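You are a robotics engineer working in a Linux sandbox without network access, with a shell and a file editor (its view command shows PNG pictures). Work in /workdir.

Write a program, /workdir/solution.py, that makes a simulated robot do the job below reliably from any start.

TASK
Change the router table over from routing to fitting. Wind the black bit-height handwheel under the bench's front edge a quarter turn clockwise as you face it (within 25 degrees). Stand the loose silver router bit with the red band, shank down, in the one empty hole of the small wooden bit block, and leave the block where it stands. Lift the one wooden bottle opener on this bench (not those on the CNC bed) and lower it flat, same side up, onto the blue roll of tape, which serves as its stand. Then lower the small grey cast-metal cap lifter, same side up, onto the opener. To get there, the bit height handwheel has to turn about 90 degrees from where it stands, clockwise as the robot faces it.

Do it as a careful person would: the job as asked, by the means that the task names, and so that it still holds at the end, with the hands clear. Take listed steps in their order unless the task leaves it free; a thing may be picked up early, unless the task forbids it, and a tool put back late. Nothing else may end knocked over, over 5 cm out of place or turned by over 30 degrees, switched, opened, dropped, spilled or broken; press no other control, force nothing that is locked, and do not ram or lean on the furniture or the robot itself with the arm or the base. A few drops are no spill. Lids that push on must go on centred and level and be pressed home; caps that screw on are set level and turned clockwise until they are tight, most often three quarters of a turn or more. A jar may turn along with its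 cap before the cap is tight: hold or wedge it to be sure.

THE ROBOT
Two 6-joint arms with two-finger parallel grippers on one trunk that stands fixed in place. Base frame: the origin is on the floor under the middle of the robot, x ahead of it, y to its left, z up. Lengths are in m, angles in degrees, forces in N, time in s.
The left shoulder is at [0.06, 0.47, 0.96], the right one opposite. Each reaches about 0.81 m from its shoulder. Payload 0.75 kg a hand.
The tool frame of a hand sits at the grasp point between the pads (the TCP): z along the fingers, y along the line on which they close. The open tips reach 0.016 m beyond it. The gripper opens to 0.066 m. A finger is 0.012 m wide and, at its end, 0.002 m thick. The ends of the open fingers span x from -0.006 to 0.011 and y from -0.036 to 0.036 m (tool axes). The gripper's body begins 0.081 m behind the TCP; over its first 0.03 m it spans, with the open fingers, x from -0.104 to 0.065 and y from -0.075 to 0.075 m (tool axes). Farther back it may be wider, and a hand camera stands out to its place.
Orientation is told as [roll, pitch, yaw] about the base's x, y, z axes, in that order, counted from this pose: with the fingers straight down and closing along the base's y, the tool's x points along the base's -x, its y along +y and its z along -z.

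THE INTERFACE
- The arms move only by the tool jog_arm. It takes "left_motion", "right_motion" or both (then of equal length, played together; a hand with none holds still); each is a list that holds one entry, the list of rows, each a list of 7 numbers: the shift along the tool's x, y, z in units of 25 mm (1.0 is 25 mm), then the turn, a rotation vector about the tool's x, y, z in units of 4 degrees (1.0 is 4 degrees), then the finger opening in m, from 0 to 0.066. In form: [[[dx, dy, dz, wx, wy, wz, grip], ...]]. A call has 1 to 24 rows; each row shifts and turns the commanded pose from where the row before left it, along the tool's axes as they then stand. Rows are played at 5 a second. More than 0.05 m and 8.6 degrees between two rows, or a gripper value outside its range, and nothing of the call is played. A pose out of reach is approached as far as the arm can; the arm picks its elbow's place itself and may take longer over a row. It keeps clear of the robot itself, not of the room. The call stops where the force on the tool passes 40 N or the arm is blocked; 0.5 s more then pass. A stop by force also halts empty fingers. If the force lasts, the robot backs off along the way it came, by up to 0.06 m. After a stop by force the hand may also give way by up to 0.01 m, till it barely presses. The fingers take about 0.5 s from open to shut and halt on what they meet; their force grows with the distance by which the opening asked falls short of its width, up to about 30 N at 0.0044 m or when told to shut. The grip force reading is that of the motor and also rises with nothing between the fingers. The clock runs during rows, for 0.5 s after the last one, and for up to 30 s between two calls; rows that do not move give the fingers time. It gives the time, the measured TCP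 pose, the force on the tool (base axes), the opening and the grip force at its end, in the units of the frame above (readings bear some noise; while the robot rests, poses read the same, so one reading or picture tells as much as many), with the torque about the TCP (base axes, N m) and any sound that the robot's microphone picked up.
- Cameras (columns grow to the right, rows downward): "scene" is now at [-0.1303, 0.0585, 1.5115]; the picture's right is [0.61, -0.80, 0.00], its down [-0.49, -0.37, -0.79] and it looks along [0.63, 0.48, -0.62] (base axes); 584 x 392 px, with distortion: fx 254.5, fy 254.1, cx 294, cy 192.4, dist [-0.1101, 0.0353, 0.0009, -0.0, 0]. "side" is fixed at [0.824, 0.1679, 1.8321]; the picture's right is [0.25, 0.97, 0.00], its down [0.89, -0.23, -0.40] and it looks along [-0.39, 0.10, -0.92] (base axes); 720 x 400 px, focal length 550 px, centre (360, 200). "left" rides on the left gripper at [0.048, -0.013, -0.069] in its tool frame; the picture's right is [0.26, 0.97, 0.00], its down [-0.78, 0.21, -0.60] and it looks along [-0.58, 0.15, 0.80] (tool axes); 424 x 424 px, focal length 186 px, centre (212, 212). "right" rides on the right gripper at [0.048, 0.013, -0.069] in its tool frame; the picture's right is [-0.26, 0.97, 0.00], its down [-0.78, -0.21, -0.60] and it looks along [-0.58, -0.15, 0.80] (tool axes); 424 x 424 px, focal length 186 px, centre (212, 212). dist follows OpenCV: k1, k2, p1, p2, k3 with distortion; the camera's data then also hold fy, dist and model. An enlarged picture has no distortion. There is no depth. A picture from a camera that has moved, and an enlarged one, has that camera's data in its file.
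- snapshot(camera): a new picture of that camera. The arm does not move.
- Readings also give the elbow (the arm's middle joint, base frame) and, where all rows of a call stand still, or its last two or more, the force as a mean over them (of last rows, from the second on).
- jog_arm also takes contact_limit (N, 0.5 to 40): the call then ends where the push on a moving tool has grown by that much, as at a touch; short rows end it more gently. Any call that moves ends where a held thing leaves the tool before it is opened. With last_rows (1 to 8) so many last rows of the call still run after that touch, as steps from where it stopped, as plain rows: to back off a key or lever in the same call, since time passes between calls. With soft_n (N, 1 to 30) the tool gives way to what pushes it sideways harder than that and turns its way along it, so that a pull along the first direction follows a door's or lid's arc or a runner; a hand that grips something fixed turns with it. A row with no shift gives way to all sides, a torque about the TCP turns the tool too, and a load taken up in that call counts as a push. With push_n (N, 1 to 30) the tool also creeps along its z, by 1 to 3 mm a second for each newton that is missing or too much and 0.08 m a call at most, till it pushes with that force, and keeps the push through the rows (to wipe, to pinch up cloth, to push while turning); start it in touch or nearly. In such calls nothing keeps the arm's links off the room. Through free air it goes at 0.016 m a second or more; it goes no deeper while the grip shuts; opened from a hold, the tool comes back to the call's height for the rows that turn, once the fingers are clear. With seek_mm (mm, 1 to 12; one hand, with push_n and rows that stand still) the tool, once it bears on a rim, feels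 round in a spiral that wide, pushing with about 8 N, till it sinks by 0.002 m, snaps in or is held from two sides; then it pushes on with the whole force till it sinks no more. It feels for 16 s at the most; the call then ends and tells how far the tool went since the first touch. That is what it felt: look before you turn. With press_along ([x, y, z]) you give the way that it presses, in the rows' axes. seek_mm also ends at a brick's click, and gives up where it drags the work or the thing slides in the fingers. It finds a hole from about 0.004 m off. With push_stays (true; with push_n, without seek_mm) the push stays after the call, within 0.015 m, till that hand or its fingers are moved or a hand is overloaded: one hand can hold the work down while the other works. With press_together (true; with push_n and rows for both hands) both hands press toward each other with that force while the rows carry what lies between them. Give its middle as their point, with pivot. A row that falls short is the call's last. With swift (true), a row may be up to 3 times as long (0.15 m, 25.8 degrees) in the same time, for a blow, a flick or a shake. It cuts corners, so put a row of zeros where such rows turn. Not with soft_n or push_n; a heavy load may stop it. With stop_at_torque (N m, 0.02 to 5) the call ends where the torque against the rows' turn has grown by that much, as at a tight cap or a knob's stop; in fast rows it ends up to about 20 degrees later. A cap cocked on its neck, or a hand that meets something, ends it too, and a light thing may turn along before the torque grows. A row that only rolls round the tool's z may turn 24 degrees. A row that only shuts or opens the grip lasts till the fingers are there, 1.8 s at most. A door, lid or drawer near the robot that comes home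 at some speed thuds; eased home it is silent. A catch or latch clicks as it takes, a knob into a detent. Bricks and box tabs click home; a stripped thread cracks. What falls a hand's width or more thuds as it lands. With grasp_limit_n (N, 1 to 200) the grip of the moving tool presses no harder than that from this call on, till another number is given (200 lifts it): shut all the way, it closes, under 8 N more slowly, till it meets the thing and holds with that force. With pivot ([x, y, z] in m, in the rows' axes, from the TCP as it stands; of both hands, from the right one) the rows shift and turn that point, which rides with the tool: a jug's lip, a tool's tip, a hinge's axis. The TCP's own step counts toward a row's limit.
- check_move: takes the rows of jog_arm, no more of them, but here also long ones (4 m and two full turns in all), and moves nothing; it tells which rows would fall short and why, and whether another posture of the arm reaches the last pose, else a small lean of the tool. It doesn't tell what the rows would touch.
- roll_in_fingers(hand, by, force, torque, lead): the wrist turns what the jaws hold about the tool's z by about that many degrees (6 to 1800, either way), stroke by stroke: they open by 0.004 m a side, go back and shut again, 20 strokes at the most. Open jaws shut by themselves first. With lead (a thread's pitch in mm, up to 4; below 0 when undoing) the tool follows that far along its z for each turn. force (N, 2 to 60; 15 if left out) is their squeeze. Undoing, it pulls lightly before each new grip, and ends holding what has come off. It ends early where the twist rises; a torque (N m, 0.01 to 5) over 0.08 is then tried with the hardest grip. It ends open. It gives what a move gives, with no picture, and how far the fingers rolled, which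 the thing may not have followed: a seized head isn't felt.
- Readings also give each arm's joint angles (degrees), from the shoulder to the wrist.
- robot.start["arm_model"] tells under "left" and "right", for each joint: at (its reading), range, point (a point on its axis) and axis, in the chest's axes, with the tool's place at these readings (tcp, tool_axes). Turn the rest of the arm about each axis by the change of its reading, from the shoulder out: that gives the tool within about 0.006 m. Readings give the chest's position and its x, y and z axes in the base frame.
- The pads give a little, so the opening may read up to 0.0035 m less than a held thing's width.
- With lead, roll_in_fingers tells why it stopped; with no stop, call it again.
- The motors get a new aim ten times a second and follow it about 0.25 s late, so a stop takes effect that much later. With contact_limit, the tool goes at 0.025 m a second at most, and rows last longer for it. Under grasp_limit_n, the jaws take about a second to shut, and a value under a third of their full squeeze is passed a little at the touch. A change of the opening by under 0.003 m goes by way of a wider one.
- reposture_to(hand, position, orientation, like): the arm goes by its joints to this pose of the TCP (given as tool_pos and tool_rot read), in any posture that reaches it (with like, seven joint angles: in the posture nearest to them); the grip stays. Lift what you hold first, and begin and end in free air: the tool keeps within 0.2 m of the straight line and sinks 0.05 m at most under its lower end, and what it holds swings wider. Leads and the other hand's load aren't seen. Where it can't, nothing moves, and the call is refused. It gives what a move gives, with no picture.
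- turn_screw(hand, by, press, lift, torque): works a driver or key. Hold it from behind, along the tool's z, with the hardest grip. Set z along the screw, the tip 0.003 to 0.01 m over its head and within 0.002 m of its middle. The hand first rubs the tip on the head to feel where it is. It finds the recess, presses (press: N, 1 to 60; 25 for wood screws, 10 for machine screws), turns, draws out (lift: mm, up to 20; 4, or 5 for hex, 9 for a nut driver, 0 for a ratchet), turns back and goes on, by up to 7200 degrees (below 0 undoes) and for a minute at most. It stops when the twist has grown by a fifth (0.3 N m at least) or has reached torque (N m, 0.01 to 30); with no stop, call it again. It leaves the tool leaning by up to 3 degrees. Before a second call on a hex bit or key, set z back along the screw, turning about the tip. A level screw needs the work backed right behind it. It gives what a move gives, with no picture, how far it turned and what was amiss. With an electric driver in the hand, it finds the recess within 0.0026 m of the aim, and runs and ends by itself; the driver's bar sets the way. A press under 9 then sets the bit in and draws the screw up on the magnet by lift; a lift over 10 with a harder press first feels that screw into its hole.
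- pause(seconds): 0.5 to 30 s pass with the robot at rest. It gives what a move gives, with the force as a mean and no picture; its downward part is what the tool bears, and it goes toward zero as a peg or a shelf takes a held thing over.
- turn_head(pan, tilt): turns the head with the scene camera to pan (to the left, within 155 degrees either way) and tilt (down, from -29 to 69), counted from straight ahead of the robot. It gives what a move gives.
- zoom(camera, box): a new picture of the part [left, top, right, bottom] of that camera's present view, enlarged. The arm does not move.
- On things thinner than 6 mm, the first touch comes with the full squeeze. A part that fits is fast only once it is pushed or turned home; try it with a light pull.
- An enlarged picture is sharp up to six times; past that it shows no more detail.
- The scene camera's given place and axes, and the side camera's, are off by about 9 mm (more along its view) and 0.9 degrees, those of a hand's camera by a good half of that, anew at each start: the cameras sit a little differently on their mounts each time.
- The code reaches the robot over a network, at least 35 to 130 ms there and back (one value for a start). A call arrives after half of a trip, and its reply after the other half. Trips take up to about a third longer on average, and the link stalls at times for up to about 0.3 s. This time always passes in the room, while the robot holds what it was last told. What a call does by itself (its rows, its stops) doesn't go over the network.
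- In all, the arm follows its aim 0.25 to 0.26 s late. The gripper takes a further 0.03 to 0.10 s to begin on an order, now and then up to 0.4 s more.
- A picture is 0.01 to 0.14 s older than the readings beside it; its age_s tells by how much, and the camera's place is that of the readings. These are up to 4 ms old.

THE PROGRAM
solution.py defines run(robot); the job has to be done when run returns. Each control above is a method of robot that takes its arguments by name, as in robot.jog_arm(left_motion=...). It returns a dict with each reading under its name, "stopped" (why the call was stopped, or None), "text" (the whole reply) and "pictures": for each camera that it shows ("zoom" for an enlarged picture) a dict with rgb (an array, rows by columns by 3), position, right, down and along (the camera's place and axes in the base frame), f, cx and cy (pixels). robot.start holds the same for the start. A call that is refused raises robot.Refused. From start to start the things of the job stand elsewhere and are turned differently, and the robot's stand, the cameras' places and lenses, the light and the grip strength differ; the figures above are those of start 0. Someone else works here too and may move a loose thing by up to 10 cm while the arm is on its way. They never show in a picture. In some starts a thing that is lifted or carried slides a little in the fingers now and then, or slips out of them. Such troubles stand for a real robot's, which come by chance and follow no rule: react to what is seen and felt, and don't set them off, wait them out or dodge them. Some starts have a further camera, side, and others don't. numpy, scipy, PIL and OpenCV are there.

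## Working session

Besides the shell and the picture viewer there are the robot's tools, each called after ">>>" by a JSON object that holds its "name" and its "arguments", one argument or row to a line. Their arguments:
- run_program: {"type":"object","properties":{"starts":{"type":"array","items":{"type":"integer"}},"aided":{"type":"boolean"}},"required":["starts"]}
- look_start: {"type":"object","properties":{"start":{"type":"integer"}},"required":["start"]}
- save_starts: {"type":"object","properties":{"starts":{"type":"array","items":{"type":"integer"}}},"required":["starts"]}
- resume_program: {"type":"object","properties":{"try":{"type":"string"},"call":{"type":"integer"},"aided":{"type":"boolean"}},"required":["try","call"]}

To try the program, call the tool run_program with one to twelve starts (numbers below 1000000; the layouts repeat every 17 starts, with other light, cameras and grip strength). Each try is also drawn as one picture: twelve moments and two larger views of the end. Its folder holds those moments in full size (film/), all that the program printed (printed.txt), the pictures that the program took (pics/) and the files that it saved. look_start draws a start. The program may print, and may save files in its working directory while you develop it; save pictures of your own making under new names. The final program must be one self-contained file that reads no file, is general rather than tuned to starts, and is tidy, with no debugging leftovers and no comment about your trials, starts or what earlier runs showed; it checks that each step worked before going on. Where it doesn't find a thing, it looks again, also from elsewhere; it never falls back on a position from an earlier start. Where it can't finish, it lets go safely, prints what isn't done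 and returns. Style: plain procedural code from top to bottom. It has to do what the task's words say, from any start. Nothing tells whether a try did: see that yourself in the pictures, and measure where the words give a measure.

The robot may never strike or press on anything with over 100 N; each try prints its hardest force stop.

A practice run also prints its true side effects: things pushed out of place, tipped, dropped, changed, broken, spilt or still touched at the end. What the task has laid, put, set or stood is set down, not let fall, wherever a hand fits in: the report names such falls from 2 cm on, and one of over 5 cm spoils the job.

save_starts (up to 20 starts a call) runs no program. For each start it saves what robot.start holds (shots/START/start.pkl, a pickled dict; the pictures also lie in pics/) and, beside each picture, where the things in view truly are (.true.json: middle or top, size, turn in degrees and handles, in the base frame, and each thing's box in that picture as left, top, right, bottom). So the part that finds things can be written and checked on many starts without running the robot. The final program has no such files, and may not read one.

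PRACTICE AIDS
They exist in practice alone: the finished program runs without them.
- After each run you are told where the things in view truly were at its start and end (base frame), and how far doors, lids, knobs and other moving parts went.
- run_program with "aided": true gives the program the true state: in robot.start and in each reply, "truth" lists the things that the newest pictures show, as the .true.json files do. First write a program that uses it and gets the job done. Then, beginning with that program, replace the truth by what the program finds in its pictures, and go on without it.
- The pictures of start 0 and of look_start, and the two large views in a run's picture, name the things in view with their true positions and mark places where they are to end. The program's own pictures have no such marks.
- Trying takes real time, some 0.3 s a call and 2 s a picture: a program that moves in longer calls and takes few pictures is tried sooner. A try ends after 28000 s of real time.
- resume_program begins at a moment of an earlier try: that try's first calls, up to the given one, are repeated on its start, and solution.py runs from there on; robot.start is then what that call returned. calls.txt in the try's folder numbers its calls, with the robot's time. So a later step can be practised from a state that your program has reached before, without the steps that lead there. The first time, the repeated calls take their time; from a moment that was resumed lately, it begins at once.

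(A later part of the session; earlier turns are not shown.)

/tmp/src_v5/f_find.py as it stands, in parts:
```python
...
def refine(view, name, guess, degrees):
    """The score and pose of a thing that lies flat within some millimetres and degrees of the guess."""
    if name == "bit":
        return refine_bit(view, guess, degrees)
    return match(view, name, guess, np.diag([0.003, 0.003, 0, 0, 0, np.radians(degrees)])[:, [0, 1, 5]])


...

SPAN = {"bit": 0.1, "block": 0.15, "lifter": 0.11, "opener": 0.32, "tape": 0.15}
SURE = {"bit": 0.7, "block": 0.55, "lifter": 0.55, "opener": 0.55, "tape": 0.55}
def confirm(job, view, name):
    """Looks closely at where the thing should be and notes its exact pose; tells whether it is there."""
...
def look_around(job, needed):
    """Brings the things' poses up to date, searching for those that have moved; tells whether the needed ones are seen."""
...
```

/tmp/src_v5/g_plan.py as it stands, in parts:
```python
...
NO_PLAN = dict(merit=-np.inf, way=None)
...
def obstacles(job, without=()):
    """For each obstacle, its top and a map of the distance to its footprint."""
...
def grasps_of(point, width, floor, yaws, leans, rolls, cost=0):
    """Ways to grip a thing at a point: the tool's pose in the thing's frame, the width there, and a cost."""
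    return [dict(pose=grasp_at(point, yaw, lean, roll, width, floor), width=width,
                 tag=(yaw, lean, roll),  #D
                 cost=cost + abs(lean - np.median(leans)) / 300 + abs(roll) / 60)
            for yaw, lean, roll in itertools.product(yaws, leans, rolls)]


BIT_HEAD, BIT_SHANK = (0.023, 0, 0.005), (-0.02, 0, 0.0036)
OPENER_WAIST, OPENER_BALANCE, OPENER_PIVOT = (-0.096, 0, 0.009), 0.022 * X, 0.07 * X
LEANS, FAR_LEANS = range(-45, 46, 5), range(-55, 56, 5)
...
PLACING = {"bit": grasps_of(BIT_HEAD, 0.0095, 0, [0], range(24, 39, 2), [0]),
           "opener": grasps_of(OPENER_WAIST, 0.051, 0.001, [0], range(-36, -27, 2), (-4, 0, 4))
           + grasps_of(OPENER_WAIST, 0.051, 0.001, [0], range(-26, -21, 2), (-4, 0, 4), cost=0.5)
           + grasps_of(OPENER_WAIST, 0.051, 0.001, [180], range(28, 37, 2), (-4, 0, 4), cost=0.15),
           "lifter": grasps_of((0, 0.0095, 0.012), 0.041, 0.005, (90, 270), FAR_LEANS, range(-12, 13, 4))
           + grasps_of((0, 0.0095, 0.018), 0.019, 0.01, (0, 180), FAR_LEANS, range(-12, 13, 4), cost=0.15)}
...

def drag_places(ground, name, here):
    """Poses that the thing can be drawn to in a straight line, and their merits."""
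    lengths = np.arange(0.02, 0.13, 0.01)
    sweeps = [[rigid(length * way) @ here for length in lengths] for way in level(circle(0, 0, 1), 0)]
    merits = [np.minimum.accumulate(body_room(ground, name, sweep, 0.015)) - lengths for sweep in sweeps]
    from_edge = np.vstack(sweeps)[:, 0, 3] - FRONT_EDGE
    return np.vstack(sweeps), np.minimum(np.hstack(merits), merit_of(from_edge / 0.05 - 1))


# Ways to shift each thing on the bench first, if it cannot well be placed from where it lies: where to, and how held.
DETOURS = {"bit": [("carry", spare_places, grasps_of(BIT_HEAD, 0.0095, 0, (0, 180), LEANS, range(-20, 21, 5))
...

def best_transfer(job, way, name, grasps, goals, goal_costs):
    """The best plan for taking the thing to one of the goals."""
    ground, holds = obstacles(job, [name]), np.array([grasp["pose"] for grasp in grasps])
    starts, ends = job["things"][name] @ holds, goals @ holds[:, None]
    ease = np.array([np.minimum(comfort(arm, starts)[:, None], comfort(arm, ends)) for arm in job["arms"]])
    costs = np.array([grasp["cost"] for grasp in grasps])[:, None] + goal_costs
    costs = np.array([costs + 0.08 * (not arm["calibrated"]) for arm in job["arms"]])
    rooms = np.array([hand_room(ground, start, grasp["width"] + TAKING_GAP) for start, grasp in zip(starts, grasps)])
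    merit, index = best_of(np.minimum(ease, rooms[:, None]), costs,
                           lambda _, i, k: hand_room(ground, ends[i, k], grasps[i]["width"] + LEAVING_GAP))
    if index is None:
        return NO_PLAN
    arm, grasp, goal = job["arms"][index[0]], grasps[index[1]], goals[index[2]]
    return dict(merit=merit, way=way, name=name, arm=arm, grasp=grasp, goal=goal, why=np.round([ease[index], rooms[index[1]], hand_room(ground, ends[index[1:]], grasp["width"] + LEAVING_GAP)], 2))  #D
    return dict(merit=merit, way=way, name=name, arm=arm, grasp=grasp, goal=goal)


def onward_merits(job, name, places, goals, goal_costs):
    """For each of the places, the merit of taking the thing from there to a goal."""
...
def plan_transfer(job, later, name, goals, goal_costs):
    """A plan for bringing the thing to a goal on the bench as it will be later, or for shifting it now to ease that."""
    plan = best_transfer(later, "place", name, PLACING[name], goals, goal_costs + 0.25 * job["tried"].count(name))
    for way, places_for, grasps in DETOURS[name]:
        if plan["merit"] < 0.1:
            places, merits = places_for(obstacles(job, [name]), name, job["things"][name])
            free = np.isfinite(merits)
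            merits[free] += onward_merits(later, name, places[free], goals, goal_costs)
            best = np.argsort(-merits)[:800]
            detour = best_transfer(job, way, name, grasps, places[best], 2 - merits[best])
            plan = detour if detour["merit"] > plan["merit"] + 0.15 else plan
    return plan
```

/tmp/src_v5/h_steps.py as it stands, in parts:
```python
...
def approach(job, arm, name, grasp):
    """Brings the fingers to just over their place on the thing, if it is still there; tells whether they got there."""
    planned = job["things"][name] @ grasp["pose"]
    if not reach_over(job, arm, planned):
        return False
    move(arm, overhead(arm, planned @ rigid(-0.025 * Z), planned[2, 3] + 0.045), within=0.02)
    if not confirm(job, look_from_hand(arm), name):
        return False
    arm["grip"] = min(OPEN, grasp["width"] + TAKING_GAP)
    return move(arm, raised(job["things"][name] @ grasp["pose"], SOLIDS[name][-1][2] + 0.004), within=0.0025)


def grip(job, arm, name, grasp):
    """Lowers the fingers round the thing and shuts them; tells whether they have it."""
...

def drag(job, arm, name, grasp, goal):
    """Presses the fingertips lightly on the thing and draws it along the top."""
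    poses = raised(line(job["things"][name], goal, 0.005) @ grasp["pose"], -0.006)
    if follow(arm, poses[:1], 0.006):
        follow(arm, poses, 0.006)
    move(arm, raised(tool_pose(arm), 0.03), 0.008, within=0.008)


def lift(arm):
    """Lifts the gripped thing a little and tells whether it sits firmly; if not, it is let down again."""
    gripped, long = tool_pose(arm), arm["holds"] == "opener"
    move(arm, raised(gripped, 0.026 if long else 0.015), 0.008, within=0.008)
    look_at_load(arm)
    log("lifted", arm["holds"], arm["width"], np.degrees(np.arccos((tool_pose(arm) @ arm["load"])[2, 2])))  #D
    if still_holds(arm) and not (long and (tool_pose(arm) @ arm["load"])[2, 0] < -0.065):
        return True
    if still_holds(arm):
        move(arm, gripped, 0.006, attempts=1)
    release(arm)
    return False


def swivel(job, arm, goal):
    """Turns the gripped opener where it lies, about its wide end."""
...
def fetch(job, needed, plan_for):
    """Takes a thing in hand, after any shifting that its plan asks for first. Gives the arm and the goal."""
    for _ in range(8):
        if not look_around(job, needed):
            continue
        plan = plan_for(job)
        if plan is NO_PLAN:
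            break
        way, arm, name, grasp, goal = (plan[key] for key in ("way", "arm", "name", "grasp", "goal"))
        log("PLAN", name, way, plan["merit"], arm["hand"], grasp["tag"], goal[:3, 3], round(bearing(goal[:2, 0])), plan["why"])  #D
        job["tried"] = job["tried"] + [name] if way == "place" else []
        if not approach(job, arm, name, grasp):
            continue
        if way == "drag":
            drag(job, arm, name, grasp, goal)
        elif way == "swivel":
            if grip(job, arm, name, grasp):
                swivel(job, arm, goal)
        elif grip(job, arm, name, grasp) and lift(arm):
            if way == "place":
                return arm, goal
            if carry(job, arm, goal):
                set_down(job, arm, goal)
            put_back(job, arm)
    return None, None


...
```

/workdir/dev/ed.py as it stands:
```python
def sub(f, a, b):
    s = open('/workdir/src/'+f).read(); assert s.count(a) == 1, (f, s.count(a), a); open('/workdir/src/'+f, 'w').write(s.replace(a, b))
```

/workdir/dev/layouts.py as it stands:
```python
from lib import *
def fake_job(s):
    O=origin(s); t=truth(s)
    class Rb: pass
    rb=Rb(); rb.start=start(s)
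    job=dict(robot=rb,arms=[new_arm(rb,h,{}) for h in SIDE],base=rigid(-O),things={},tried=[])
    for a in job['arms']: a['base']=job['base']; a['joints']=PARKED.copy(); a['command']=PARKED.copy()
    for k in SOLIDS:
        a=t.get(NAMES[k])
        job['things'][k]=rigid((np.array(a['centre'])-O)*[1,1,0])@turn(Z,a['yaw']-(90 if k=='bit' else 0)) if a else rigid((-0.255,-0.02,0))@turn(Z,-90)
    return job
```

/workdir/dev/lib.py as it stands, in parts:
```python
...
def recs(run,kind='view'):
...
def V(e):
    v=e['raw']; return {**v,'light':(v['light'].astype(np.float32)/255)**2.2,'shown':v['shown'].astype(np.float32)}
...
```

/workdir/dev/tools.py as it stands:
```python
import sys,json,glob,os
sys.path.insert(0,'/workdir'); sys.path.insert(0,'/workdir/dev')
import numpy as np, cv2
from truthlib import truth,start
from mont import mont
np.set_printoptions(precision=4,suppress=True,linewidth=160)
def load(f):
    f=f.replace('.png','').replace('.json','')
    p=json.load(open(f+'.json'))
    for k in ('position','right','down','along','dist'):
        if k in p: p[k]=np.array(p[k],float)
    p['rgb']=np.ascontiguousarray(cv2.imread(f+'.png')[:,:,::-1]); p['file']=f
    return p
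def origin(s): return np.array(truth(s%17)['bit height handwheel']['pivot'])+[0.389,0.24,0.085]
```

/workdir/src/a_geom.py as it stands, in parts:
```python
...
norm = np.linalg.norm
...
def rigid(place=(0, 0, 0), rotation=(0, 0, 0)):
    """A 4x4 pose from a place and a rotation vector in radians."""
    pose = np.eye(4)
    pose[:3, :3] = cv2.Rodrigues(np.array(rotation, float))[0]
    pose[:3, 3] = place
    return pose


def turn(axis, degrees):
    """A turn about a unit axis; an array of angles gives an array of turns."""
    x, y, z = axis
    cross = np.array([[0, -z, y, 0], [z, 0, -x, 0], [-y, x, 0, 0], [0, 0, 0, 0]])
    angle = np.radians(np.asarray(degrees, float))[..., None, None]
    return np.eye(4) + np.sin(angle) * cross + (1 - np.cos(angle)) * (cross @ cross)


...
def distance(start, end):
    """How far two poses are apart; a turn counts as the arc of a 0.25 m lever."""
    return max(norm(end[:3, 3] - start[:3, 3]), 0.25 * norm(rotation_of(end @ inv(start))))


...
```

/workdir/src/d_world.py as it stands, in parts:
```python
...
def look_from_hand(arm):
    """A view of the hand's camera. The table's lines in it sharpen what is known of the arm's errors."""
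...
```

```bash
cd /workdir; cat src/c_vision.py src/d_world.py; cat dev/t_l.py; cat dev/debug.py; cat build.sh
```

```text
# ---------------------------------------------------------------- pictures

def as_view(picture):
    """A picture without distortion, in linear light, with its camera's stated pose."""
    rgb, centre = picture["rgb"], np.array([picture["cx"], picture["cy"]]) - 0.5
    if picture.get("dist") is not None:
        lens = np.array([[picture["f"], 0, centre[0]], [0, picture["fy"], centre[1]], [0, 0, 1]])
        ideal = np.array([[picture["f"], 0, centre[0]], [0, picture["f"], centre[1]], [0, 0, 1]])
        rgb = cv2.undistort(rgb, lens, np.array(picture["dist"]), None, ideal)
    pose = rigid(picture["position"], rotation_of(np.column_stack([picture[key] for key in ("right", "down", "along")])))
    return dict(light=(rgb.astype(np.float32) / 255) ** 2.2, f=picture["f"], centre=centre, pose=pose,
                shown=np.pad(np.ones(np.subtract(rgb.shape[:2], 6), np.float32), 3), screens=[])


def project(view, points, pose=None):
    pose = view["pose"] if pose is None else pose
    seen = (np.asarray(points) - pose[:3, 3]) @ pose[:3, :3]
    return view["centre"] + view["f"] * seen[..., :2] / np.maximum(seen[..., 2:], 1e-3)


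def sample(image, pixels):
    grid = np.clip(pixels, -1e4, 1e4).reshape(len(pixels), -1, 2).astype(np.float32)
    return cv2.remap(image, grid, None, cv2.INTER_LINEAR).reshape(pixels.shape[:-1] + image.shape[2:])


def screened(view, screens):
    """The view with the parts out of use that lie behind any of the screens, each a cloud of points."""
    shown = view["shown"].copy()
    for points in screens:
        outline = cv2.convexHull(np.clip(project(view, points), -30000, 30000).astype(np.int32))
        cv2.fillConvexPoly(shown, outline, 0)
        cv2.polylines(shown, [outline], True, 0, 7)
    return {**view, "shown": shown, "screens": view["screens"] + screens}


def zoom(view, point, span):
    """An enlarged view, about span metres high at the point, from the camera whose whole view is given."""
    size = np.array(view["shown"].shape[::-1])
    share = np.clip(span * view["f"] / carried(inv(view["pose"]), point)[2] / size[1], 1 / 6, 1)
    corner = np.clip(project(view, point) - size * share / 2, 0, size * (1 - share))
    box = np.r_[corner, corner + size * share].astype(int).tolist()
    picture = view["robot"].zoom(camera=view["camera"], box=box)["pictures"]["zoom"]
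    return screened({**view, **as_view(picture), "pose": view["pose"]}, view["screens"])


def snapshot(robot, camera):
    return dict(as_view(robot.snapshot(camera=camera)["pictures"][camera]), robot=robot, camera=camera)


def from_above(view, low, high, height, cell):
    """The view laid onto a level plane, as a map with rows along x and columns along y, and what it covers."""
    xs, ys = np.meshgrid(np.arange(low[0], high[0], cell), np.arange(low[1], high[1], cell), indexing="ij")
    pixels = project(view, np.dstack([xs, ys, np.full_like(xs, height)]))
    return sample(view["light"], pixels), sample(view["shown"], pixels) > 0.99


# ---------------------------------------------------------------- fitting models to edges

# An edge is a row of seven numbers: a point, a point a little farther along it, and its kind.
# Seen along the edge, its left side is the darker or the lighter one, or either; or it is a dark line.
DARKER, LIGHTER, EITHER, DARK_LINE = range(4)


def edges_along(corners, kind, spacing):
    rows = []
    for start, end in zip(np.array(corners[:-1], float), np.array(corners[1:], float)):
        count = max(1, round(norm(end - start) / spacing))
        points = start + np.outer((np.arange(count) + 0.5) / count, end - start)
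        rows.append(np.c_[points, points + 1e-4 * (end - start) / norm(end - start), np.full(count, kind)])
    return np.vstack(rows)


def edges_moved(pose, edges):
    return np.c_[carried(pose, edges[:, :3]), carried(pose, edges[:, 3:6]), edges[:, 6]]


def edge_strengths(view, camera, edges, reach):
    """How strongly each edge shows at offsets of up to reach pixels across it."""
    start = project(view, edges[:, :3], camera)
    along = project(view, edges[:, 3:6], camera) - start
    along /= norm(along, axis=1, keepdims=True) + 1e-12
    across = along[:, ::-1] * [1, -1]
    offsets = np.arange(-reach - 6, reach + 6.25, 0.5)
    pixels = start[:, None] + offsets[:, None] * across[:, None]
    profile = sum(sample(view["light"], pixels + k * along[:, None]) for k in (-1.5, 0, 1.5)) / 3
    slopes = gaussian_filter1d(profile, 1.6, axis=1, order=1) / (profile.mean((1, 2), keepdims=True) + 0.01)
    slope = slopes.mean(2)
    falls, rises = np.maximum(-slope, 0), np.maximum(slope, 0)
    dips = np.sqrt(np.max([np.roll(falls, k, 1) * np.roll(rises, -k, 1) for k in range(2, 10)], 0))
    strength = np.choose(edges[:, 6:].astype(int), [falls, rises, np.sqrt(slope ** 2 + 4 * slopes.var(2)), dips])
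    shown = maximum_filter1d(1 - sample(view["shown"], pixels), 7, axis=1) < 0.01
    return across, offsets[12:-12], np.where(shown, strength, np.nan)[:, 12:-12]


def edge_slopes(model, state, spread, across):
    """How many pixels each edge moves across itself for a step along each column of spread."""
    def places(values):
        return np.vstack([project(view, edges[:, :3], camera) for view, camera, edges in model(values)])
    now = places(state)
    return np.array([((places(state + 1e-3 * step) - now) * across).sum(1) * 1e3 for step in spread.T]).T


def search(model, guess, spread, reach):
    """The state near the guess that puts most edges on edges of the pictures, found by trying many."""
    found = [edge_strengths(*part, reach) for part in model(guess)]
    strength = np.nan_to_num(np.vstack([part[2] for part in found]))
    useful = strength.max(1) > 0.04
    if useful.sum() < 10:
        return guess
    slopes = edge_slopes(model, guess, spread, np.vstack([part[0] for part in found]))[useful]
    strength = np.minimum(strength[useful] / 0.08, 1) ** 2
    random = np.random.default_rng(0)
    trials = random.normal(size=(4000, spread.shape[1]))
    for blur in (6, 4, 2.5, 1.5, 1):
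        blurred = gaussian_filter1d(maximum_filter1d(strength, int(2 * blur) + 1, axis=1), blur, axis=1)
        blurred[:, [0, -1]] = 0
        columns = np.clip(np.rint(2 * (trials @ slopes.T + reach)), 0, 4 * reach).astype(int)
        scores = blurred[np.arange(len(slopes)), columns].sum(1) - 0.5 * (trials ** 2).sum(1)
        best = trials[np.argsort(-scores)[:60]]
        scatter = min(0.5, blur / np.sqrt((slopes ** 2).sum(1).mean()))
        trials = np.vstack([best, random.normal(np.repeat(best, 30, 0), scatter)])
    return guess + spread @ best[0]


def fit(model, guess, spread, start=None, reaches=(6, 4, 3, 2, 2)):
    """Pulls a model onto the nearest edges. model(state) lists (view, camera pose, edges) for each view.

    Gives the state, the share of the edges in sight that were met, and the covariance."""
    state = np.array(guess if start is None else start, float)
    for reach in reaches:
        found = [edge_strengths(*part, reach) for part in model(state)]
        offsets, strength = found[0][1][1:-1], np.vstack([part[2] for part in found])
        before, here, after = strength[:, :-2], strength[:, 1:-1], strength[:, 2:]
        peaks = (here >= before) & (here > after) & (here > 0.02)
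        merit = np.where(peaks, np.sqrt(here) * np.exp(-1.1 * (offsets / reach) ** 2), 0)
        exact = offsets + 0.25 * (before - after) / np.minimum(before - 2 * here + after, -1e-9)
        met = peaks.any(1)
        misses = np.where(met, exact[np.arange(len(met)), merit.argmax(1)], 0)
        slopes = edge_slopes(model, state, spread, np.vstack([part[0] for part in found])) * met[:, None]
        step = np.zeros(spread.shape[1])
        for scale in (reach / 2, reach / 3, reach / 4, reach / 4):
            weights = 2 / (1 + ((misses - slopes @ step) / scale) ** 2)
            stiffness = slopes.T @ (slopes * weights[:, None]) + np.eye(len(step))
            step = np.linalg.solve(stiffness, slopes.T @ (weights * misses) - np.linalg.pinv(spread) @ (state - guess))
        state = state + spread @ step
    in_sight = np.isfinite(strength[:, 2 * reach]).sum()
    quality = (met & (abs(misses - slopes @ step) < 1)).sum() / max(in_sight, 0.25 * len(met))
    return state, quality, spread @ inv(stiffness) @ spread.T


# ---------------------------------------------------------------- the router table

# The bench frame has its origin where the router's bit comes through the top, x away from the front edge.
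BENCH_HEIGHT = 0.83
FRONT_EDGE = -0.415
TOP_FRONT, TOP_SIDE = -0.3365, 0.4112
TRACK_FRONT, TRACK_BACK = -0.154, -0.1243
PLATE_FRONT, PLATE_SIDE = -0.1121, 0.1486
TABLE_EDGES = np.vstack([edges_along([(*start, 0), (*end, 0)], kind, 0.009) for start, end, kind in [
    ((TOP_FRONT, -0.4), (TOP_FRONT, 0.4), DARK_LINE),
    ((-0.33, TOP_SIDE), (-0.16, TOP_SIDE), DARK_LINE), ((-0.12, TOP_SIDE), (0.1, TOP_SIDE), DARK_LINE),
    ((-0.33, -TOP_SIDE), (-0.16, -TOP_SIDE), DARK_LINE), ((-0.12, -TOP_SIDE), (0.1, -TOP_SIDE), DARK_LINE),
    ((TRACK_FRONT, 0.7), (TRACK_FRONT, -0.7), DARKER), ((TRACK_BACK, -0.7), (TRACK_BACK, 0.7), DARKER),
    ((PLATE_FRONT, 0.13), (PLATE_FRONT, -0.13), DARKER),
    ((-0.09, -PLATE_SIDE), (0.09, -PLATE_SIDE), DARKER), ((0.09, PLATE_SIDE), (-0.09, PLATE_SIDE), DARKER),
    ((FRONT_EDGE, -0.7), (FRONT_EDGE, 0.7), DARKER)]])


def spot_table(view):
    """A rough pose of the bench frame, from the pattern of white top, black parts and wood, and its score."""
    cell, low = 0.008, np.array([0.0, -1.5])
    light, covered = from_above(view, low, (1.5, 1.5), BENCH_HEIGHT, cell)
    logs = np.log(light + 0.01)
    features = np.dstack([logs.mean(2), 2 * (logs[..., 0] - logs[..., 2])])
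    features[~covered] = features[covered].mean(0) if covered.any() else 0
    grid = np.dstack([*np.meshgrid(np.arange(-0.4, 0.1, cell), np.arange(-0.55, 0.55, cell), indexing="ij")])
    trials = []
    for yaw in range(-18, 19, 2):
        x, y = np.moveaxis(grid @ turn(Z, yaw)[:2, :2], 2, 0)
        pattern = np.where(((x > TOP_FRONT) & (abs(y) < TOP_SIDE))[..., None], (0, 0), (-0.5, 2))
        pattern[(x > TRACK_FRONT) & (x < TRACK_BACK) | (x > PLATE_FRONT) & (abs(y) < PLATE_SIDE)] = (-2.5, 0)
        scores = cv2.matchTemplate(features, pattern.astype(np.float32), cv2.TM_CCOEFF_NORMED)
        scores *= cv2.matchTemplate(np.float32(covered), np.ones_like(x, np.float32), cv2.TM_CCORR) > 0.6 * x.size
        place = low + cell * np.array(np.unravel_index(scores.argmax(), scores.shape)) - grid[0, 0]
        trials.append((scores.max(), rigid((*place, BENCH_HEIGHT)) @ turn(Z, yaw)))
    return max(trials, key=lambda trial: trial[0])


def white_in(view, otherwise):
    """The colour of the table's white top in this view."""
    top = np.mgrid[TOP_FRONT + 0.01:TRACK_FRONT - 0.01:0.01, 0.01 - TOP_SIDE:TOP_SIDE:0.01, 0:1][..., 0]
    pixels = project(view, np.moveaxis(top, 0, 2))
    colours = sample(view["light"], pixels)[sample(view["shown"], pixels) > 0.99]
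    if len(colours) < 300:
        return otherwise
    return np.median(colours[colours[:, 2] >= np.percentile(colours[:, 2], 30)], axis=0) + 0.001


def turn_head_to(robot, camera_place, point):
    way = point - camera_place
    robot.turn_head(pan=float(bearing(way)), tilt=float(min(bearing([norm(way[:2]), -way[2]]), 68)))


def look_from_head(job, point):
    """Turns the head to a point on the bench and finds the camera's true pose from the table's lines."""
    robot, base = job["robot"], job["base"]
    turn_head_to(robot, robot.start["pictures"]["scene"]["position"], carried(inv(base), point))
    view = snapshot(robot, "scene")
    stated, spread = view["pose"], np.diag([0.012] * 3 + [0.015] * 3)
    views = [view]

    def model(change):
        return [(each, nudged(base @ stated, change), TABLE_EDGES) for each in views]
    change, _, _ = fit(model, np.zeros(6), spread, search(model, np.zeros(6), spread, 15))
    view["pose"] = nudged(base @ stated, change)
    views = [zoom(view, (-0.19, y, 0), 0.55) for y in (-0.2, 0.25)]
    change, quality, _ = fit(model, np.zeros(6), spread, change)
    view["pose"] = nudged(base @ stated, change)
    log("head", quality, change)  #D
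    if quality < 0.55:
        return False
    base = turn(Z, bearing((view["pose"] @ inv(stated))[:2, 0]))
    base[:3, 3] = (view["pose"][:3, 3] - carried(base, stated[:3, 3])) * [1, 1, 0] - BENCH_HEIGHT * Z
    view["white"] = white_in(view, np.full(3, 0.6))
    job.update(scene=view, base=base)
    return True


def find_table(job):
    robot = job["robot"]
    pan, tilt = robot.start["head pan, tilt"]
    for pan, tilt in ((pan, tilt), (0, 45), (35, 45), (-35, 45)):
        robot.turn_head(pan=pan, tilt=tilt)
        score, bench = spot_table(snapshot(robot, "scene"))
        job["base"] = inv(bench)
        if score > 0.3 and look_from_head(job, (-0.27, 0.1, 0)):
            for arm in job["arms"]:
                arm["base"] = job["base"]
            return True
    return False


# ---------------------------------------------------------------- calibrating the hands

FINGERTIP = np.array([0.0025, 0, 0.0169])


def finger_corners(opening, depth):
    """The four corners of the finger on the tool's +y side, this far back from its tip."""
    return np.array([(x, opening / 2 + y, FINGERTIP[2] - depth)
                     for x in (0.0074 + 0.204 * depth, -0.0025 - 0.358 * depth)
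                     for y in (0.1005 * depth, 0.0022 + 0.437 * depth)])


def finger_edges(opening):
    """The outline of both fingers as the hand's camera sees it, in the tool frame."""
    tip, near, middle, far = (finger_corners(opening, depth) for depth in (0, 0.001, 0.03, 0.05))
    one = np.vstack([edges_along(corners, DARKER, 0.0012) for corners in (
        (middle[1], near[1]), (tip[0] - 0.001 * X, tip[2] + 0.001 * X), (near[2], far[2]))])
    return np.vstack([one, np.c_[one[:, :6] * [1, -1, 1, 1, -1, 1], np.full(len(one), LIGHTER)]])


def screens_of(arm):
    """The fingers and what they hold, as clouds of points in the tool frame."""
    corners = np.vstack([finger_corners(arm["width"], depth) for depth in (0, 0.07)])
    load = [carried(arm["load"], body_of(arm["holds"]))] if arm["holds"] in ("opener", "lifter") else []
    return [corners, corners * [1, -1, 1]] + load


def look_from_hand(arm):
    """A view of the hand's camera. The table's lines in it sharpen what is known of the arm's errors."""
    take_reading(arm, arm["robot"].pause(seconds=0.5))
    whole = snapshot(arm["robot"], arm["hand"])
    camera = whole["pose"] = tool_pose(arm) @ arm["mount"]
    view = screened(whole, [carried(tool_pose(arm), points) for points in screens_of(arm)]
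                    + [carried(pose, body_of(name)) for name, pose in arm["things"].items() if name != arm["holds"]])
    edges = TABLE_EDGES[carried(inv(camera), TABLE_EDGES[:, :3])[:, 2] > 0.04]
    edges = edges[sample(view["shown"], project(view, edges[:, :3], camera)) > 0] if len(edges) else edges
    spread = np.linalg.cholesky(arm["doubt"] + np.diag(FRESH_DOUBT ** 2))

    def model(errors):
        return [(view, true_pose(arm, arm["joints"], errors) @ arm["mount"], edges)]
    trusted = False
    if len(edges) > 40:
        errors, quality, doubt = fit(model, arm["errors"], spread, search(model, arm["errors"], spread, 40))
        trusted = quality > 0.45
        before = tool_pose(arm)  #D
        if trusted:
            arm.update(errors=errors, doubt=doubt)
        log("  look", arm["hand"], len(edges), quality, (tool_pose(arm) - before)[:3, 3] * 1e3, np.degrees(rotation_of(tool_pose(arm) @ inv(before))))  #D
    if not arm["calibrated"]:
        arm["white"] = white_in(view, arm["white"])
    whole.update(pose=tool_pose(arm) @ arm["mount"], white=arm["white"], trusted=trusted)
    return screened(whole, [carried(tool_pose(arm), points) for points in screens_of(arm)[:2]])


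def find_mount(arm):
    """Finds where the camera sits on the hand from the outline of the fingers against the white top."""
    robot, hand, nominal = arm["robot"], arm["hand"], CAMERA_MOUNT[arm["hand"]]
    shots = []
    for opening, span in ((OPEN, 0.11), (0.02, 0.09)):
        if arm["grip"] != opening:
            set_grip(arm, opening)
        whole = dict(as_view(robot.start["pictures"][hand]), robot=robot, camera=hand, pose=nominal)
        shots.append((zoom(whole, (0, 0, 0), span), finger_edges(arm["width"])))

    def model(change):
        return [(view, nudged(nominal, change), edges) for view, edges in shots]
    for view, edges in shots: keep("mount", view, edges=edges)  #D
    spread, change, best = np.diag([0.005] * 3 + [0.008] * 3), np.zeros(6), 0.6
    for reach in (90, 50):
        change, quality, _ = fit(model, np.zeros(6), spread, search(model, change, spread, reach), (15, 10, 6, 4, 2, 2))
        log("  mounting", hand, quality, change)  #D
        if quality > best:
            best, arm["mount"] = quality, nudged(nominal, change)
    log("mount", hand, best)  #D
    return best > 0.6


def hover_pose(arm, point, yaw=0):
    """A pose high over the point, with the fingers leaning as the reach asks."""
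    way = point - shoulder_of(arm)
    lean = np.clip(200 * (norm(way[:2]) - 0.56), -10, 20)
    return overhead(arm, rigid(point) @ turn(Z, bearing(way)) @ turn(Y, -lean) @ turn(Z, yaw) @ FINGERS_DOWN)


def calibrate(arm):
    """Learns the camera's mount and the arm's errors over the white top; tells whether that worked."""
    if arm["calibrated"]:
        return True
    mounted, looks = False, 0
    for x, y, yaw in ((-0.23, 0.24, 0), (-0.28, 0.12, 45), (-0.2, 0.18, -30), (-0.25, 0.3, 20), (-0.3, 0.05, 0)):
        travel(arm, hover_pose(arm, np.array([x, np.clip(shoulder_of(arm)[1], -y, y), 0]), yaw * SIDE[arm["hand"]]))
        mounted = mounted or find_mount(arm)
        looks += mounted and look_from_hand(arm)["trusted"]
        if looks == 2:
            arm["calibrated"] = True
            break
    return arm["calibrated"]
from lib import *
R=[e for e in recs('02[3-8]*') if e['tag']=='confirm lifter' and e['raw']['camera']!='scene']
pickle.dump(R,open('/tmp/lif.pkl','wb'))
o=[]
for e in R:
    v=V(e); s,p=refine(v,'lifter',e['guess'],3); o.append((s,e,p))
o.sort(key=lambda a:a[0]); print(np.round([a[0] for a in o],2))
ims=[]
for s,e,p in [o[0],o[3],o[5]]:
    v=V(e); eye=carried(inv(p),v['pose'][:3,3]); ims.append(draw(v,v['pose'],edges_moved(p,edges_of('lifter',eye,5*norm(eye)/v['f'])),g=3.2))
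mont(ims,'v/a.png',3,560)


import pickle  #D
np.set_printoptions(precision=4, suppress=True, linewidth=220)  #D
DBG = dict(n=0, robot=None, time=0, calls=0)  #D
def log(*a):  #D
    with open("log.txt", "a") as f: print("%4d %6.1f" % (DBG["calls"], DBG["time"]), *[round(float(x), 4) if isinstance(x, (float, np.floating)) else x for x in a], file=f)  #D
def record(*a):  #D
    with open("rec.pkl", "ab") as f: pickle.dump(a, f)  #D
def keep(tag, view, **k):  #D
    record("view", tag, {**view, "robot": None, "light": np.rint(255 * view["light"] ** (1 / 2.2)).astype(np.uint8), "shown": view["shown"] > 0.5}, {**k, "call": DBG["calls"], "truth": dict(TRUTH)})  #D
TRUTH = {}  #D
class Spy:  #D
    def __init__(self, robot):  #D
        self.robot, self.start, self.Refused = robot, robot.start, robot.Refused  #D
        TRUTH.update({t["name"]: t for t in robot.start.get("truth") or []})  #D
    def __getattr__(self, name):  #D
        def call(**k):  #D
            DBG["calls"] += 1  #D
            r = getattr(self.robot, name)(**k); DBG["time"] = r.get("time_s", DBG["time"])  #D
            TRUTH.update({t["name"]: t for t in r.get("truth") or []})  #D
            for key in r:  #D
                if "sound" in key or "hear" in key: log("SOUND", key, r[key])  #D
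            extra = [l for l in r.get("text", "").splitlines() if not l.startswith(("left", "right", "time_s", "chest", "head", "stops so"))]  #D
            if extra and name not in ("snapshot", "zoom"): log("TEXT", name, extra)  #D
            return r  #D
        return call  #D
#!/bin/bash
# build.sh [experiment.py]  -> debug build;  build.sh final -> clean build
cd /workdir
if [ "$1" = final ]; then cat src/*.py | grep -v '#D$' > solution.py
else cat src/*.py dev/debug.py $1 > solution.py; fi
python3 -m py_compile solution.py && wc -l solution.py
```

```bash
cd /workdir; cat dev/lib.py; ls; ls runs 2>/dev/null | tail -30; df -h . | tail -1
```

```text
import sys,glob,os,json,pickle,time
sys.path.insert(0,'/workdir'); sys.path.insert(0,'/workdir/dev')
from tools import load,origin,truth,start,mont
for _f in sorted(glob.glob('/workdir/src/*.py')): exec(compile(open(_f).read(),_f,'exec'))
np.set_printoptions(precision=4,suppress=True,linewidth=200)
def bgr(v,g=2.2): return np.ascontiguousarray((255*np.clip(v['light'] if isinstance(v,dict) else v,0,1)**(1/g)).astype(np.uint8)[:,:,::-1])
def draw(view,camera,edges,k=2,g=2.2,col=(0,255,0),im=None):
    if im is None: im=cv2.resize(bgr(view,g),None,fx=k,fy=k,interpolation=cv2.INTER_CUBIC)
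    for a in project(view,edges[:,:3],camera):
        if abs(a).max()<2000: cv2.circle(im,tuple(np.rint(((a+.5)*k-.5)*8).astype(int).tolist()),6,col,-1,cv2.LINE_AA,3)
    return im
def recs(run,kind='view'):
    out=[]
    for fn in sorted(glob.glob(f'/workdir/runs/{run}/rec.pkl')):
      with open(fn,'rb') as f:
        while True:
            try: a=pickle.load(f)
            except EOFError: break
            if a[0]!=kind: continue
            if kind=='view': out.append(dict(tag=a[1],raw=a[2],run=fn.split('/')[-2],**a[3]))
            else: out.append(a[1:])
    return out
def V(e):
    v=e['raw']; return {**v,'light':(v['light'].astype(np.float32)/255)**2.2,'shown':v['shown'].astype(np.float32)}
def log(*a): pass
def record(*a): pass
def keep(*a,**k): pass
NAMES={'wheel':'bit height handwheel','bit':'straight bit','block':'bit block','lifter':'cast cap lifter','opener':'rounded bottle opener','tape':'masking tape'}
def true_of(e,k):
    t=e['truth'][NAMES[k]]; O=origin(int(e['run'].split('start')[1])); return rigid((np.array(t['centre'])-O)*[1,1,0])@turn(Z,t.get('yaw',0))
def ortho(v,T,h,hx,hy,cell,grid=0.01,g=2.2):
    xs,ys=np.meshgrid(np.arange(-hx,hx,cell),np.arange(hy,-hy,-cell)); px=project(v,carried(T,np.dstack([xs,ys,0*xs+h]))); im=bgr(sample(v['light'],px),g); o=im.copy()
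    for x in np.arange(-30,31)*grid:
        c=(0,0,255) if abs(x)<1e-9 else (0,200,0)
        cv2.line(o,(int(round((x+hx)/cell)),0),(int(round((x+hx)/cell)),9999),c); cv2.line(o,(0,int(round((hy-x)/cell))),(9999,int(round((hy-x)/cell))),c)
    return cv2.addWeighted(im,.7,o,.3,0)
__pycache__
build.sh
dev
mont.py
pics
runs
shots
solution.py
src
start0
truthlib.py
v
022_start7
022_start9
023_start17
023_start23
023_start25
023_start26
023_start27
023_start28
023_start29
023_start31
023_start32
023_start33
024_start1001
024_start1002
024_start1003
024_start1004
024_start1005
024_start18
024_start19
024_start20
024_start21
024_start22
024_start24
024_start30
026_start1003
027_start1003
027_start1004
027_start15
028_start1
028_start12
/dev/vda        252G  9.9G   72G  13% /
```

```bash
cd /workdir; cat > dev/t_l2.py <<'E'
from lib import *
fn='/tmp/handv.pkl'
if not os.path.exists(fn):
    R=[e for e in recs('02[3-8]*') if (e['tag'].startswith('confirm') and e['raw']['camera']!='scene') or e['tag']in('load lifter','load opener')]
    pickle.dump(R,open(fn,'wb'))
R=pickle.load(open(fn,'rb'))
def shrink(v,k):
    if k==1: return v
    h,w=v['shown'].shape; W,H=round(w*k),round(h*k); k=W/w
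    return {**v,'light':cv2.GaussianBlur(cv2.resize(v['light'],(W,H),interpolation=cv2.INTER_AREA),(0,0),0.6),'shown':(cv2.resize(v['shown'],(W,H),interpolation=cv2.INTER_AREA)>.99).astype(np.float32),'f':v['f']*k,'centre':(v['centre']+.5)*k-.5}
for name in ('lifter','opener','bit'):
  for k in ((1,.75,.55,.45) if name=='lifter' else (1,)):
    o=[];n=[];px=[]
    for e in R:
        if e['tag']!='confirm '+name: continue
        v=shrink(V(e),k); s,p=refine(v,name,e['guess'],3); o.append(s); px.append(norm(v['pose'][:3,3]-p[:3,3])/v['f'])
        if name=='lifter':
          for d in (rigid((0.02,0,0)),rigid((0,0.02,0)),rigid((0,-0.02,0)),turn(Z,50),turn(Z,-50),turn(Z,180)):
            s2,p2=refine(v,name,p@d,3)
            if distance(p,p2)>0.02: n.append(s2)
    print(name,k,v['shown'].shape,round(np.median(px)*1e3,2),np.round(np.sort(o),2)); print('   wrong',np.round(np.sort(n)[::-1][:12],2))
E
OMP_NUM_THREADS=1 python3 dev/t_l2.py
```

```text
lifter 1 (424, 424) 0.29 [0.36 0.36 0.37 0.53 0.57 0.57 0.58 0.58 0.58 0.61 0.62 0.62 0.62 0.63 0.63 0.64 0.66 0.66 0.67 0.67 0.68 0.68 0.69 0.7  0.71 0.72 0.73 0.73 0.76 0.79 0.85]
   wrong [0.39 0.36 0.36 0.34 0.32 0.32 0.31 0.31 0.31 0.31 0.3  0.3 ]
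lifter 0.75 (318, 318) 0.39 [0.41 0.44 0.49 0.54 0.57 0.59 0.62 0.63 0.63 0.63 0.63 0.65 0.66 0.68 0.68 0.69 0.69 0.69 0.71 0.71 0.72 0.72 0.72 0.73 0.74 0.76 0.76 0.76 0.78 0.82 0.88]
   wrong [0.33 0.31 0.31 0.3  0.3  0.3  0.29 0.28 0.28 0.28 0.27 0.27]
lifter 0.55 (233, 233) 0.53 [0.48 0.56 0.63 0.66 0.67 0.68 0.68 0.69 0.69 0.69 0.7  0.72 0.73 0.74 0.75 0.76 0.77 0.78 0.78 0.78 0.78 0.79 0.79 0.8  0.81 0.81 0.82 0.82 0.85 0.86 0.89]
   wrong [0.37 0.34 0.33 0.33 0.32 0.32 0.31 0.31 0.3  0.3  0.3  0.29]
lifter 0.45 (191, 191) 0.65 [0.54 0.64 0.65 0.65 0.69 0.7  0.71 0.71 0.73 0.74 0.75 0.76 0.77 0.77 0.77 0.78 0.78 0.79 0.8  0.81 0.81 0.81 0.81 0.81 0.82 0.82 0.83 0.83 0.86 0.87 0.9 ]
   wrong [0.39 0.37 0.37 0.36 0.36 0.35 0.33 0.32 0.3  0.3  0.3  0.3 ]
opener 1 (424, 424) 0.76 [0.13 0.19 0.2  0.24 0.24 0.55 0.62 0.63 0.65 0.66 0.67 0.67 0.68 0.68 0.68 0.68 0.69 0.69 0.69 0.69 0.69 0.69 0.7  0.7  0.7  0.71 0.71 0.71 0.71 0.71 0.71 0.72 0.72 0.72 0.73 0.74 0.74 0.74 0.74
 0.74 0.75 0.75 0.75 0.75 0.76 0.76 0.77 0.77 0.78 0.78 0.78 0.79 0.79 0.8  0.8  0.84 0.89]
   wrong []
bit 1 (424, 424) 0.26 [0.72 0.8  0.81 0.81 0.82 0.84 0.85 0.85 0.86 0.86 0.88 0.88 0.88 0.88 0.88 0.89 0.89 0.9  0.9  0.91 0.91 0.91 0.91 0.91 0.92 0.92 0.92 0.93 0.93 0.93 0.94 0.94 0.94 0.95 0.95 0.95 0.95 0.95 0.96
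 0.96 0.96 0.96 0.96 0.96 0.97 0.97 0.97 0.97 0.97 0.98 0.98 0.98]
   wrong []
```

```bash
cd /workdir; cat > dev/t_l3.py <<'E'
from lib import *
R=pickle.load(open('/tmp/handv.pkl','rb'))
S=[e for e in recs('02[37]*') if e['tag'] in('confirm opener','confirm lifter') and e['raw']['camera']=='scene'][::3]
for name in ('opener','lifter'):
  for lab,Q in (('hand',R),('scene',S)):
    if (name,lab)==('lifter','hand'): continue
    o=[];n=[]
    for e in Q:
        if e['tag']!='confirm '+name: continue
        v=V(e); s,p=refine(v,name,e['guess'],3); o.append(s)
        if s<.6: print(e['run'],e['call'],round(s,2))
        if s>.5:
          for d in (rigid((0.02,0,0)),rigid((-0.03,0,0)),rigid((0.04,0,0)),rigid((0,0.02,0)),turn(Z,20),turn(Z,180)):
            s2,p2=refine(v,name,p@d,3)
            if norm((p-p2)[:3,3])>0.004 or distance(p,p2)>0.02: n.append(s2)
    print(name,lab,np.round(np.sort(o),2)[:25]); print('   wrong',np.round(np.sort(n)[::-1][:12],2))
for name in ('opener','lifter'): print(name,np.round(np.sort([e['score'] for e in R if e['tag']=='load '+name]),2))
E
OMP_NUM_THREADS=1 python3 dev/t_l3.py
```

```text
023_start17 133 0.24
023_start17 149 0.55
023_start23 129 0.13
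024_start1001 148 0.24
024_start1005 162 0.2
024_start19 123 0.19
opener hand [0.13 0.19 0.2  0.24 0.24 0.55 0.62 0.63 0.65 0.66 0.67 0.67 0.68 0.68 0.68 0.68 0.69 0.69 0.69 0.69 0.69 0.69 0.7  0.7  0.7 ]
   wrong [0.52 0.49 0.47 0.46 0.45 0.41 0.41 0.4  0.4  0.4  0.4  0.4 ]
023_start17 135 0.29
023_start23 131 0.14
023_start25 72 0.49
023_start31 70 0.23
027_start1003 76 0.53
opener scene [0.14 0.23 0.29 0.49 0.53 0.83 0.84 0.84 0.85 0.86 0.87 0.88 0.88 0.88 0.88 0.89 0.89 0.89 0.89 0.9  0.9  0.9  0.9  0.9  0.9 ]
   wrong [0.54 0.53 0.49 0.48 0.48 0.48 0.47 0.47 0.46 0.46 0.46 0.45]
023_start17 68 0.39
027_start1004 83 0.52
lifter scene [0.39 0.52 0.73 0.74 0.74 0.75 0.76 0.77 0.8  0.8  0.8  0.8  0.82 0.82 0.83 0.83 0.84 0.85 0.85 0.85 0.85 0.85 0.88 0.88 0.89]
   wrong [0.59 0.59 0.5  0.48 0.48 0.47 0.47 0.47 0.47 0.47 0.47 0.46]
opener [0.41 0.61 0.75 0.75 0.75 0.79 0.81 0.82 0.83 0.86 0.86 0.87 0.89 0.89 0.89 0.9  0.9  0.9  0.91 0.91 0.91 0.92 0.92 0.92 0.92 0.92 0.92 0.92 0.92 0.93 0.93 0.93 0.93 0.93 0.93 0.93 0.93 0.93 0.94
 0.94 0.94 0.94 0.94 0.94 0.94 0.94 0.94 0.95 0.95 0.96 0.96 0.96 0.96 0.96 0.96 0.97 0.97 0.97 0.97 0.98]
lifter [0.64 0.64 0.69 0.7  0.72 0.72 0.73 0.77 0.77 0.77 0.78 0.79 0.79 0.8  0.8  0.8  0.8  0.82 0.82 0.83 0.83 0.83 0.84 0.84 0.84 0.84 0.85 0.85 0.85 0.85 0.85 0.86 0.86 0.86 0.86 0.86 0.86 0.87 0.87
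 0.88 0.89 0.89 0.89 0.9  0.91 0.91 0.91 0.91 0.91 0.92]
```

```bash
cd /workdir; cp -r src /tmp/src_v6; cat dev/mc.py; cd dev; cat > /tmp/e1.py <<'E'
from ed import sub
import re
s=open('/workdir/src/g_plan.py').read()
a=s.index('def drag_places'); b=s.index('# Ways to shift each thing')
s=s[:a]+s[b:]
a=s.index('# Ways to shift each thing'); b=s.index('def best_transfer')
s=s[:a]+'''# The way to shift each thing on the bench first, if it cannot well be placed from where it lies: where to, and how held.
DETOURS = {"bit": ("carry", spare_places, grasps_of(BIT_HEAD, 0.0095, 0, (0, 180), LEANS, range(-20, 21, 5))
                   + grasps_of(BIT_SHANK, 0.0064, 0, (0, 180), LEANS, (-10, 0, 10), cost=0.6)),
           "opener": ("swivel", swivel_places,
                      grasps_of(OPENER_WAIST, 0.051, 0.002, (0, 180), range(-35, 36, 5), (-8, 0, 8))),
           "lifter": ("carry", spare_places, PLACING["lifter"])}


'''+s[b:]
a=s.index('    for way, places_for, grasps in DETOURS[name]:')
s=s[:a]+'''    if plan["merit"] > 0.1:
        return plan
    way, places_for, grasps = DETOURS[name]
    places, merits = places_for(obstacles(job, [name]), name, job["things"][name])
    free = np.isfinite(merits)
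    merits[free] += onward_merits(later, name, places[free], goals, goal_costs)
    best = np.argsort(-merits)[:800]
    detour = best_transfer(job, way, name, grasps, places[best], 2 - merits[best])
    return detour if detour["merit"] > plan["merit"] + 0.15 else plan
'''
open('/workdir/src/g_plan.py','w').write(s)
s=open('/workdir/src/h_steps.py').read()
a=s.index('def drag('); b=s.index('def lift(')
s=s[:a]+s[b:]
open('/workdir/src/h_steps.py','w').write(s)
sub('h_steps.py','''        if way == "drag":
            drag(job, arm, name, grasp, goal)
        elif way == "swivel":
            if grip(job, arm, name, grasp):
                swivel(job, arm, goal)
        elif grip(job, arm, name, grasp) and lift(arm):
''','''        if way == "swivel":
            swivel(job, arm, goal)
        elif lift(arm):
''')
sub('h_steps.py','''        if not approach(job, arm, name, grasp):
            continue''','''        if not (approach(job, arm, name, grasp) and grip(job, arm, name, grasp)):
            continue''')
sub('h_steps.py','''        if not look_around(job, needed):
            continue
        plan = plan_for(job)
''','''        plan = plan_for(job) if look_around(job, needed) else NO_PLAN
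''')
sub('h_steps.py','''    if not confirm(job, look_from_hand(arm), name):
        return False
''','''    if not confirm(job, look_from_hand(arm), name):
        del job["things"][name]
        look_around(job, [name])
        return False
''')
sub('f_find.py','"lifter": 0.11,','"lifter": 0.22,')
E
python3 - < /tmp/e1.py; cd ..; ./build.sh
```

```text
from layouts import *
def free(job,k):
    g=obstacles(job,[k]); p=job['things'][k]
    return gaps(g,carried(p,body_of(k)))[0][1:].min()>0.004 and p[0,3]>FRONT_EDGE+0.025
def one(n,want=False):
    rng=np.random.default_rng(n); s=n%17; job=fake_job(s)
    for a in job['arms']: a['calibrated']=True
    stage,k=[('bit','bit'),('opener','opener'),('opener','tape'),('lifter','lifter'),('bit','block'),('opener','opener'),('lifter','lifter')][n//17%7]
    out=[]; worst=1
    for st,f in (('bit',plan_bit),('opener',plan_opener),('lifter',plan_lifter)):
      if st==stage:
        old=job['things'][k]
        for _ in range(100):
            d=carried(turn(Z,rng.uniform(0,360)),X*rng.uniform(.05,.1)); job['things'][k]=rigid(d)@old
            if free(job,k): break
        else: job['things'][k]=old
        out.append('%s moved %s'%(k,d[:2].round(3)))
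        if want: return job
      if st=='bit' and stage!='bit': del job['things']['bit']; continue
      for i in range(6):
        p=f(job)
        if p is NO_PLAN: out.append('FAIL '+st); worst=-9; break
        out.append('%s%s %.1f %s%s (%.2f %.2f %d)%s'%(p['name'][:2],dict(place='!',drag='>').get(p['way'],'~'),p['merit'],p['arm']['hand'][0],str(p['grasp']['tag']).replace(' ',''),*p['goal'][:2,3],bearing(p['goal'][:2,2 if st=='bit' and (p['way']=='place') else 0]),' %s'%p['why'] if p['why'].min()<0.3 else ''))
        worst=min(worst,p['why'].min()); job['things'][p['name']]=p['goal']
        if (p['way']=='place'): break
      else: worst=-8
      if worst<-7 or st=='bit' and k=='bit': break
      if st=='bit': del job['things']['bit']
    return '%.2f n%d L%d %s'%(worst,n,s,' | '.join(out))
if __name__=='__main__':
    import multiprocessing as mp
    cv2.setNumThreads(0)
    ns=range(int(sys.argv[2]),int(sys.argv[3])) if sys.argv[1]=='r' else [int(a) for a in sys.argv[1:]]
    for r in mp.Pool(2).imap(one,ns): print(r,flush=True)
1657 solution.py
```

```bash
cd /workdir; N=$(python3 -c "print(*[n for n in range(0,714) if n//17%7 in (3,6)])"); time OMP_NUM_THREADS=1 timeout 560 python3 dev/mc.py $N > /tmp/mc_l.txt; wc -l /tmp/mc_l.txt; sort -n /tmp/mc_l.txt | head -20 | cut -c1-260
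```

```text
204 /tmp/mc_l.txt
-9.00 n171 L1 op! 0.6 l(0,-32,0) (-0.18 0.27 -29) | lifter moved [ 0.034 -0.07 ] | FAIL lifter
-9.00 n350 L10 op! 0.3 l(0,-28,-4) (-0.18 0.36 43) | lifter moved [ 0.058 -0.044] | FAIL lifter
-9.00 n352 L12 op! 0.6 l(0,-32,0) (-0.18 0.27 -20) | lifter moved [ 0.063 -0.027] | FAIL lifter
-9.00 n460 L1 op! 0.6 l(0,-32,0) (-0.18 0.27 -29) | lifter moved [0.091 0.01 ] | FAIL lifter
-9.00 n531 L4 op! 0.4 l(0,-32,0) (-0.16 0.24 10) | lifter moved [ 0.049 -0.083] | FAIL lifter
-9.00 n539 L12 op! 0.6 l(0,-32,0) (-0.18 0.27 -20) | lifter moved [0.071 0.008] | FAIL lifter
-9.00 n588 L10 op! 0.3 l(0,-28,-4) (-0.18 0.36 43) | lifter moved [ 0.1   -0.001] | FAIL lifter
-9.00 n647 L1 op! 0.6 l(0,-32,0) (-0.18 0.27 -29) | lifter moved [ 0.058 -0.072] | FAIL lifter
-9.00 n65 L14 op! 0.6 l(0,-30,0) (-0.18 0.27 -9) | lifter moved [0.073 0.022] | FAIL lifter
-9.00 n658 L12 op! 0.6 l(0,-32,0) (-0.18 0.27 -20) | lifter moved [ 0.096 -0.021] | FAIL lifter
-1.05 n473 L14 op! 0.6 l(0,-30,0) (-0.18 0.27 -9) | lifter moved [ 0.009 -0.07 ] | li! -1.3 l(270,-25,-12) (-0.18 0.27 69) [-0.21 -1.05  0.13]
-0.90 n541 L14 op! 0.6 l(0,-30,0) (-0.18 0.27 -9) | lifter moved [-0.007 -0.069] | li! -1.2 l(270,-35,-12) (-0.18 0.27 69) [ 0.93 -0.9   0.13]
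-0.75 n233 L12 op! 0.6 l(0,-32,0) (-0.18 0.27 -20) | lifter moved [0.069 0.006] | li! -1.2 l(0,-55,-4) (-0.18 0.27 -3) [-0.17 -0.75  0.25]
-0.51 n468 L9 op! 0.7 r(0,-28,0) (-0.31 0.27 22) | lifter moved [ 0.026 -0.092] | li! -0.8 r(90,35,12) (-0.31 0.27 103) [ 0.05 -0.51  0.13]
-0.49 n420 L12 op! 0.6 l(0,-32,0) (-0.18 0.27 -20) | lifter moved [ 0.07  -0.005] | li! -1.0 l(0,-55,-8) (-0.18 0.27 -3) [-0.49 -0.3   0.12]
-0.45 n55 L4 op! 0.4 l(0,-32,0) (-0.16 0.24 10) | lifter moved [ 0.046 -0.081] | li! -0.9 l(0,45,12) (-0.16 0.24 175) [ 0.28 -0.45  0.04]
-0.23 n582 L4 op! 0.4 l(0,-32,0) (-0.16 0.24 10) | lifter moved [ 0.028 -0.08 ] | li! -0.7 l(180,-40,-12) (-0.16 0.24 175) [ 0.41 -0.23  1.  ]
0.12 n60 L9 op! 0.7 r(0,-28,0) (-0.31 0.27 22) | lifter moved [-0.023  0.046] | li! -0.1 r(270,-20,8) (-0.31 0.27 103) [0.44 0.12 0.22]
0.13 n179 L9 op! 0.7 r(0,-28,0) (-0.31 0.27 22) | lifter moved [ 0.084 -0.048] | li! -0.2 r(270,-50,-12) (-0.31 0.27 103) [0.19 0.36 0.13]
0.13 n184 L14 op! 0.6 l(0,-30,0) (-0.18 0.27 -9) | lifter moved [0.079 0.009] | li! -0.2 l(270,-35,12) (-0.18 0.27 69) [0.26 0.25 0.13]
real	2m13.041s
user	3m49.794s
sys	0m28.970s
```

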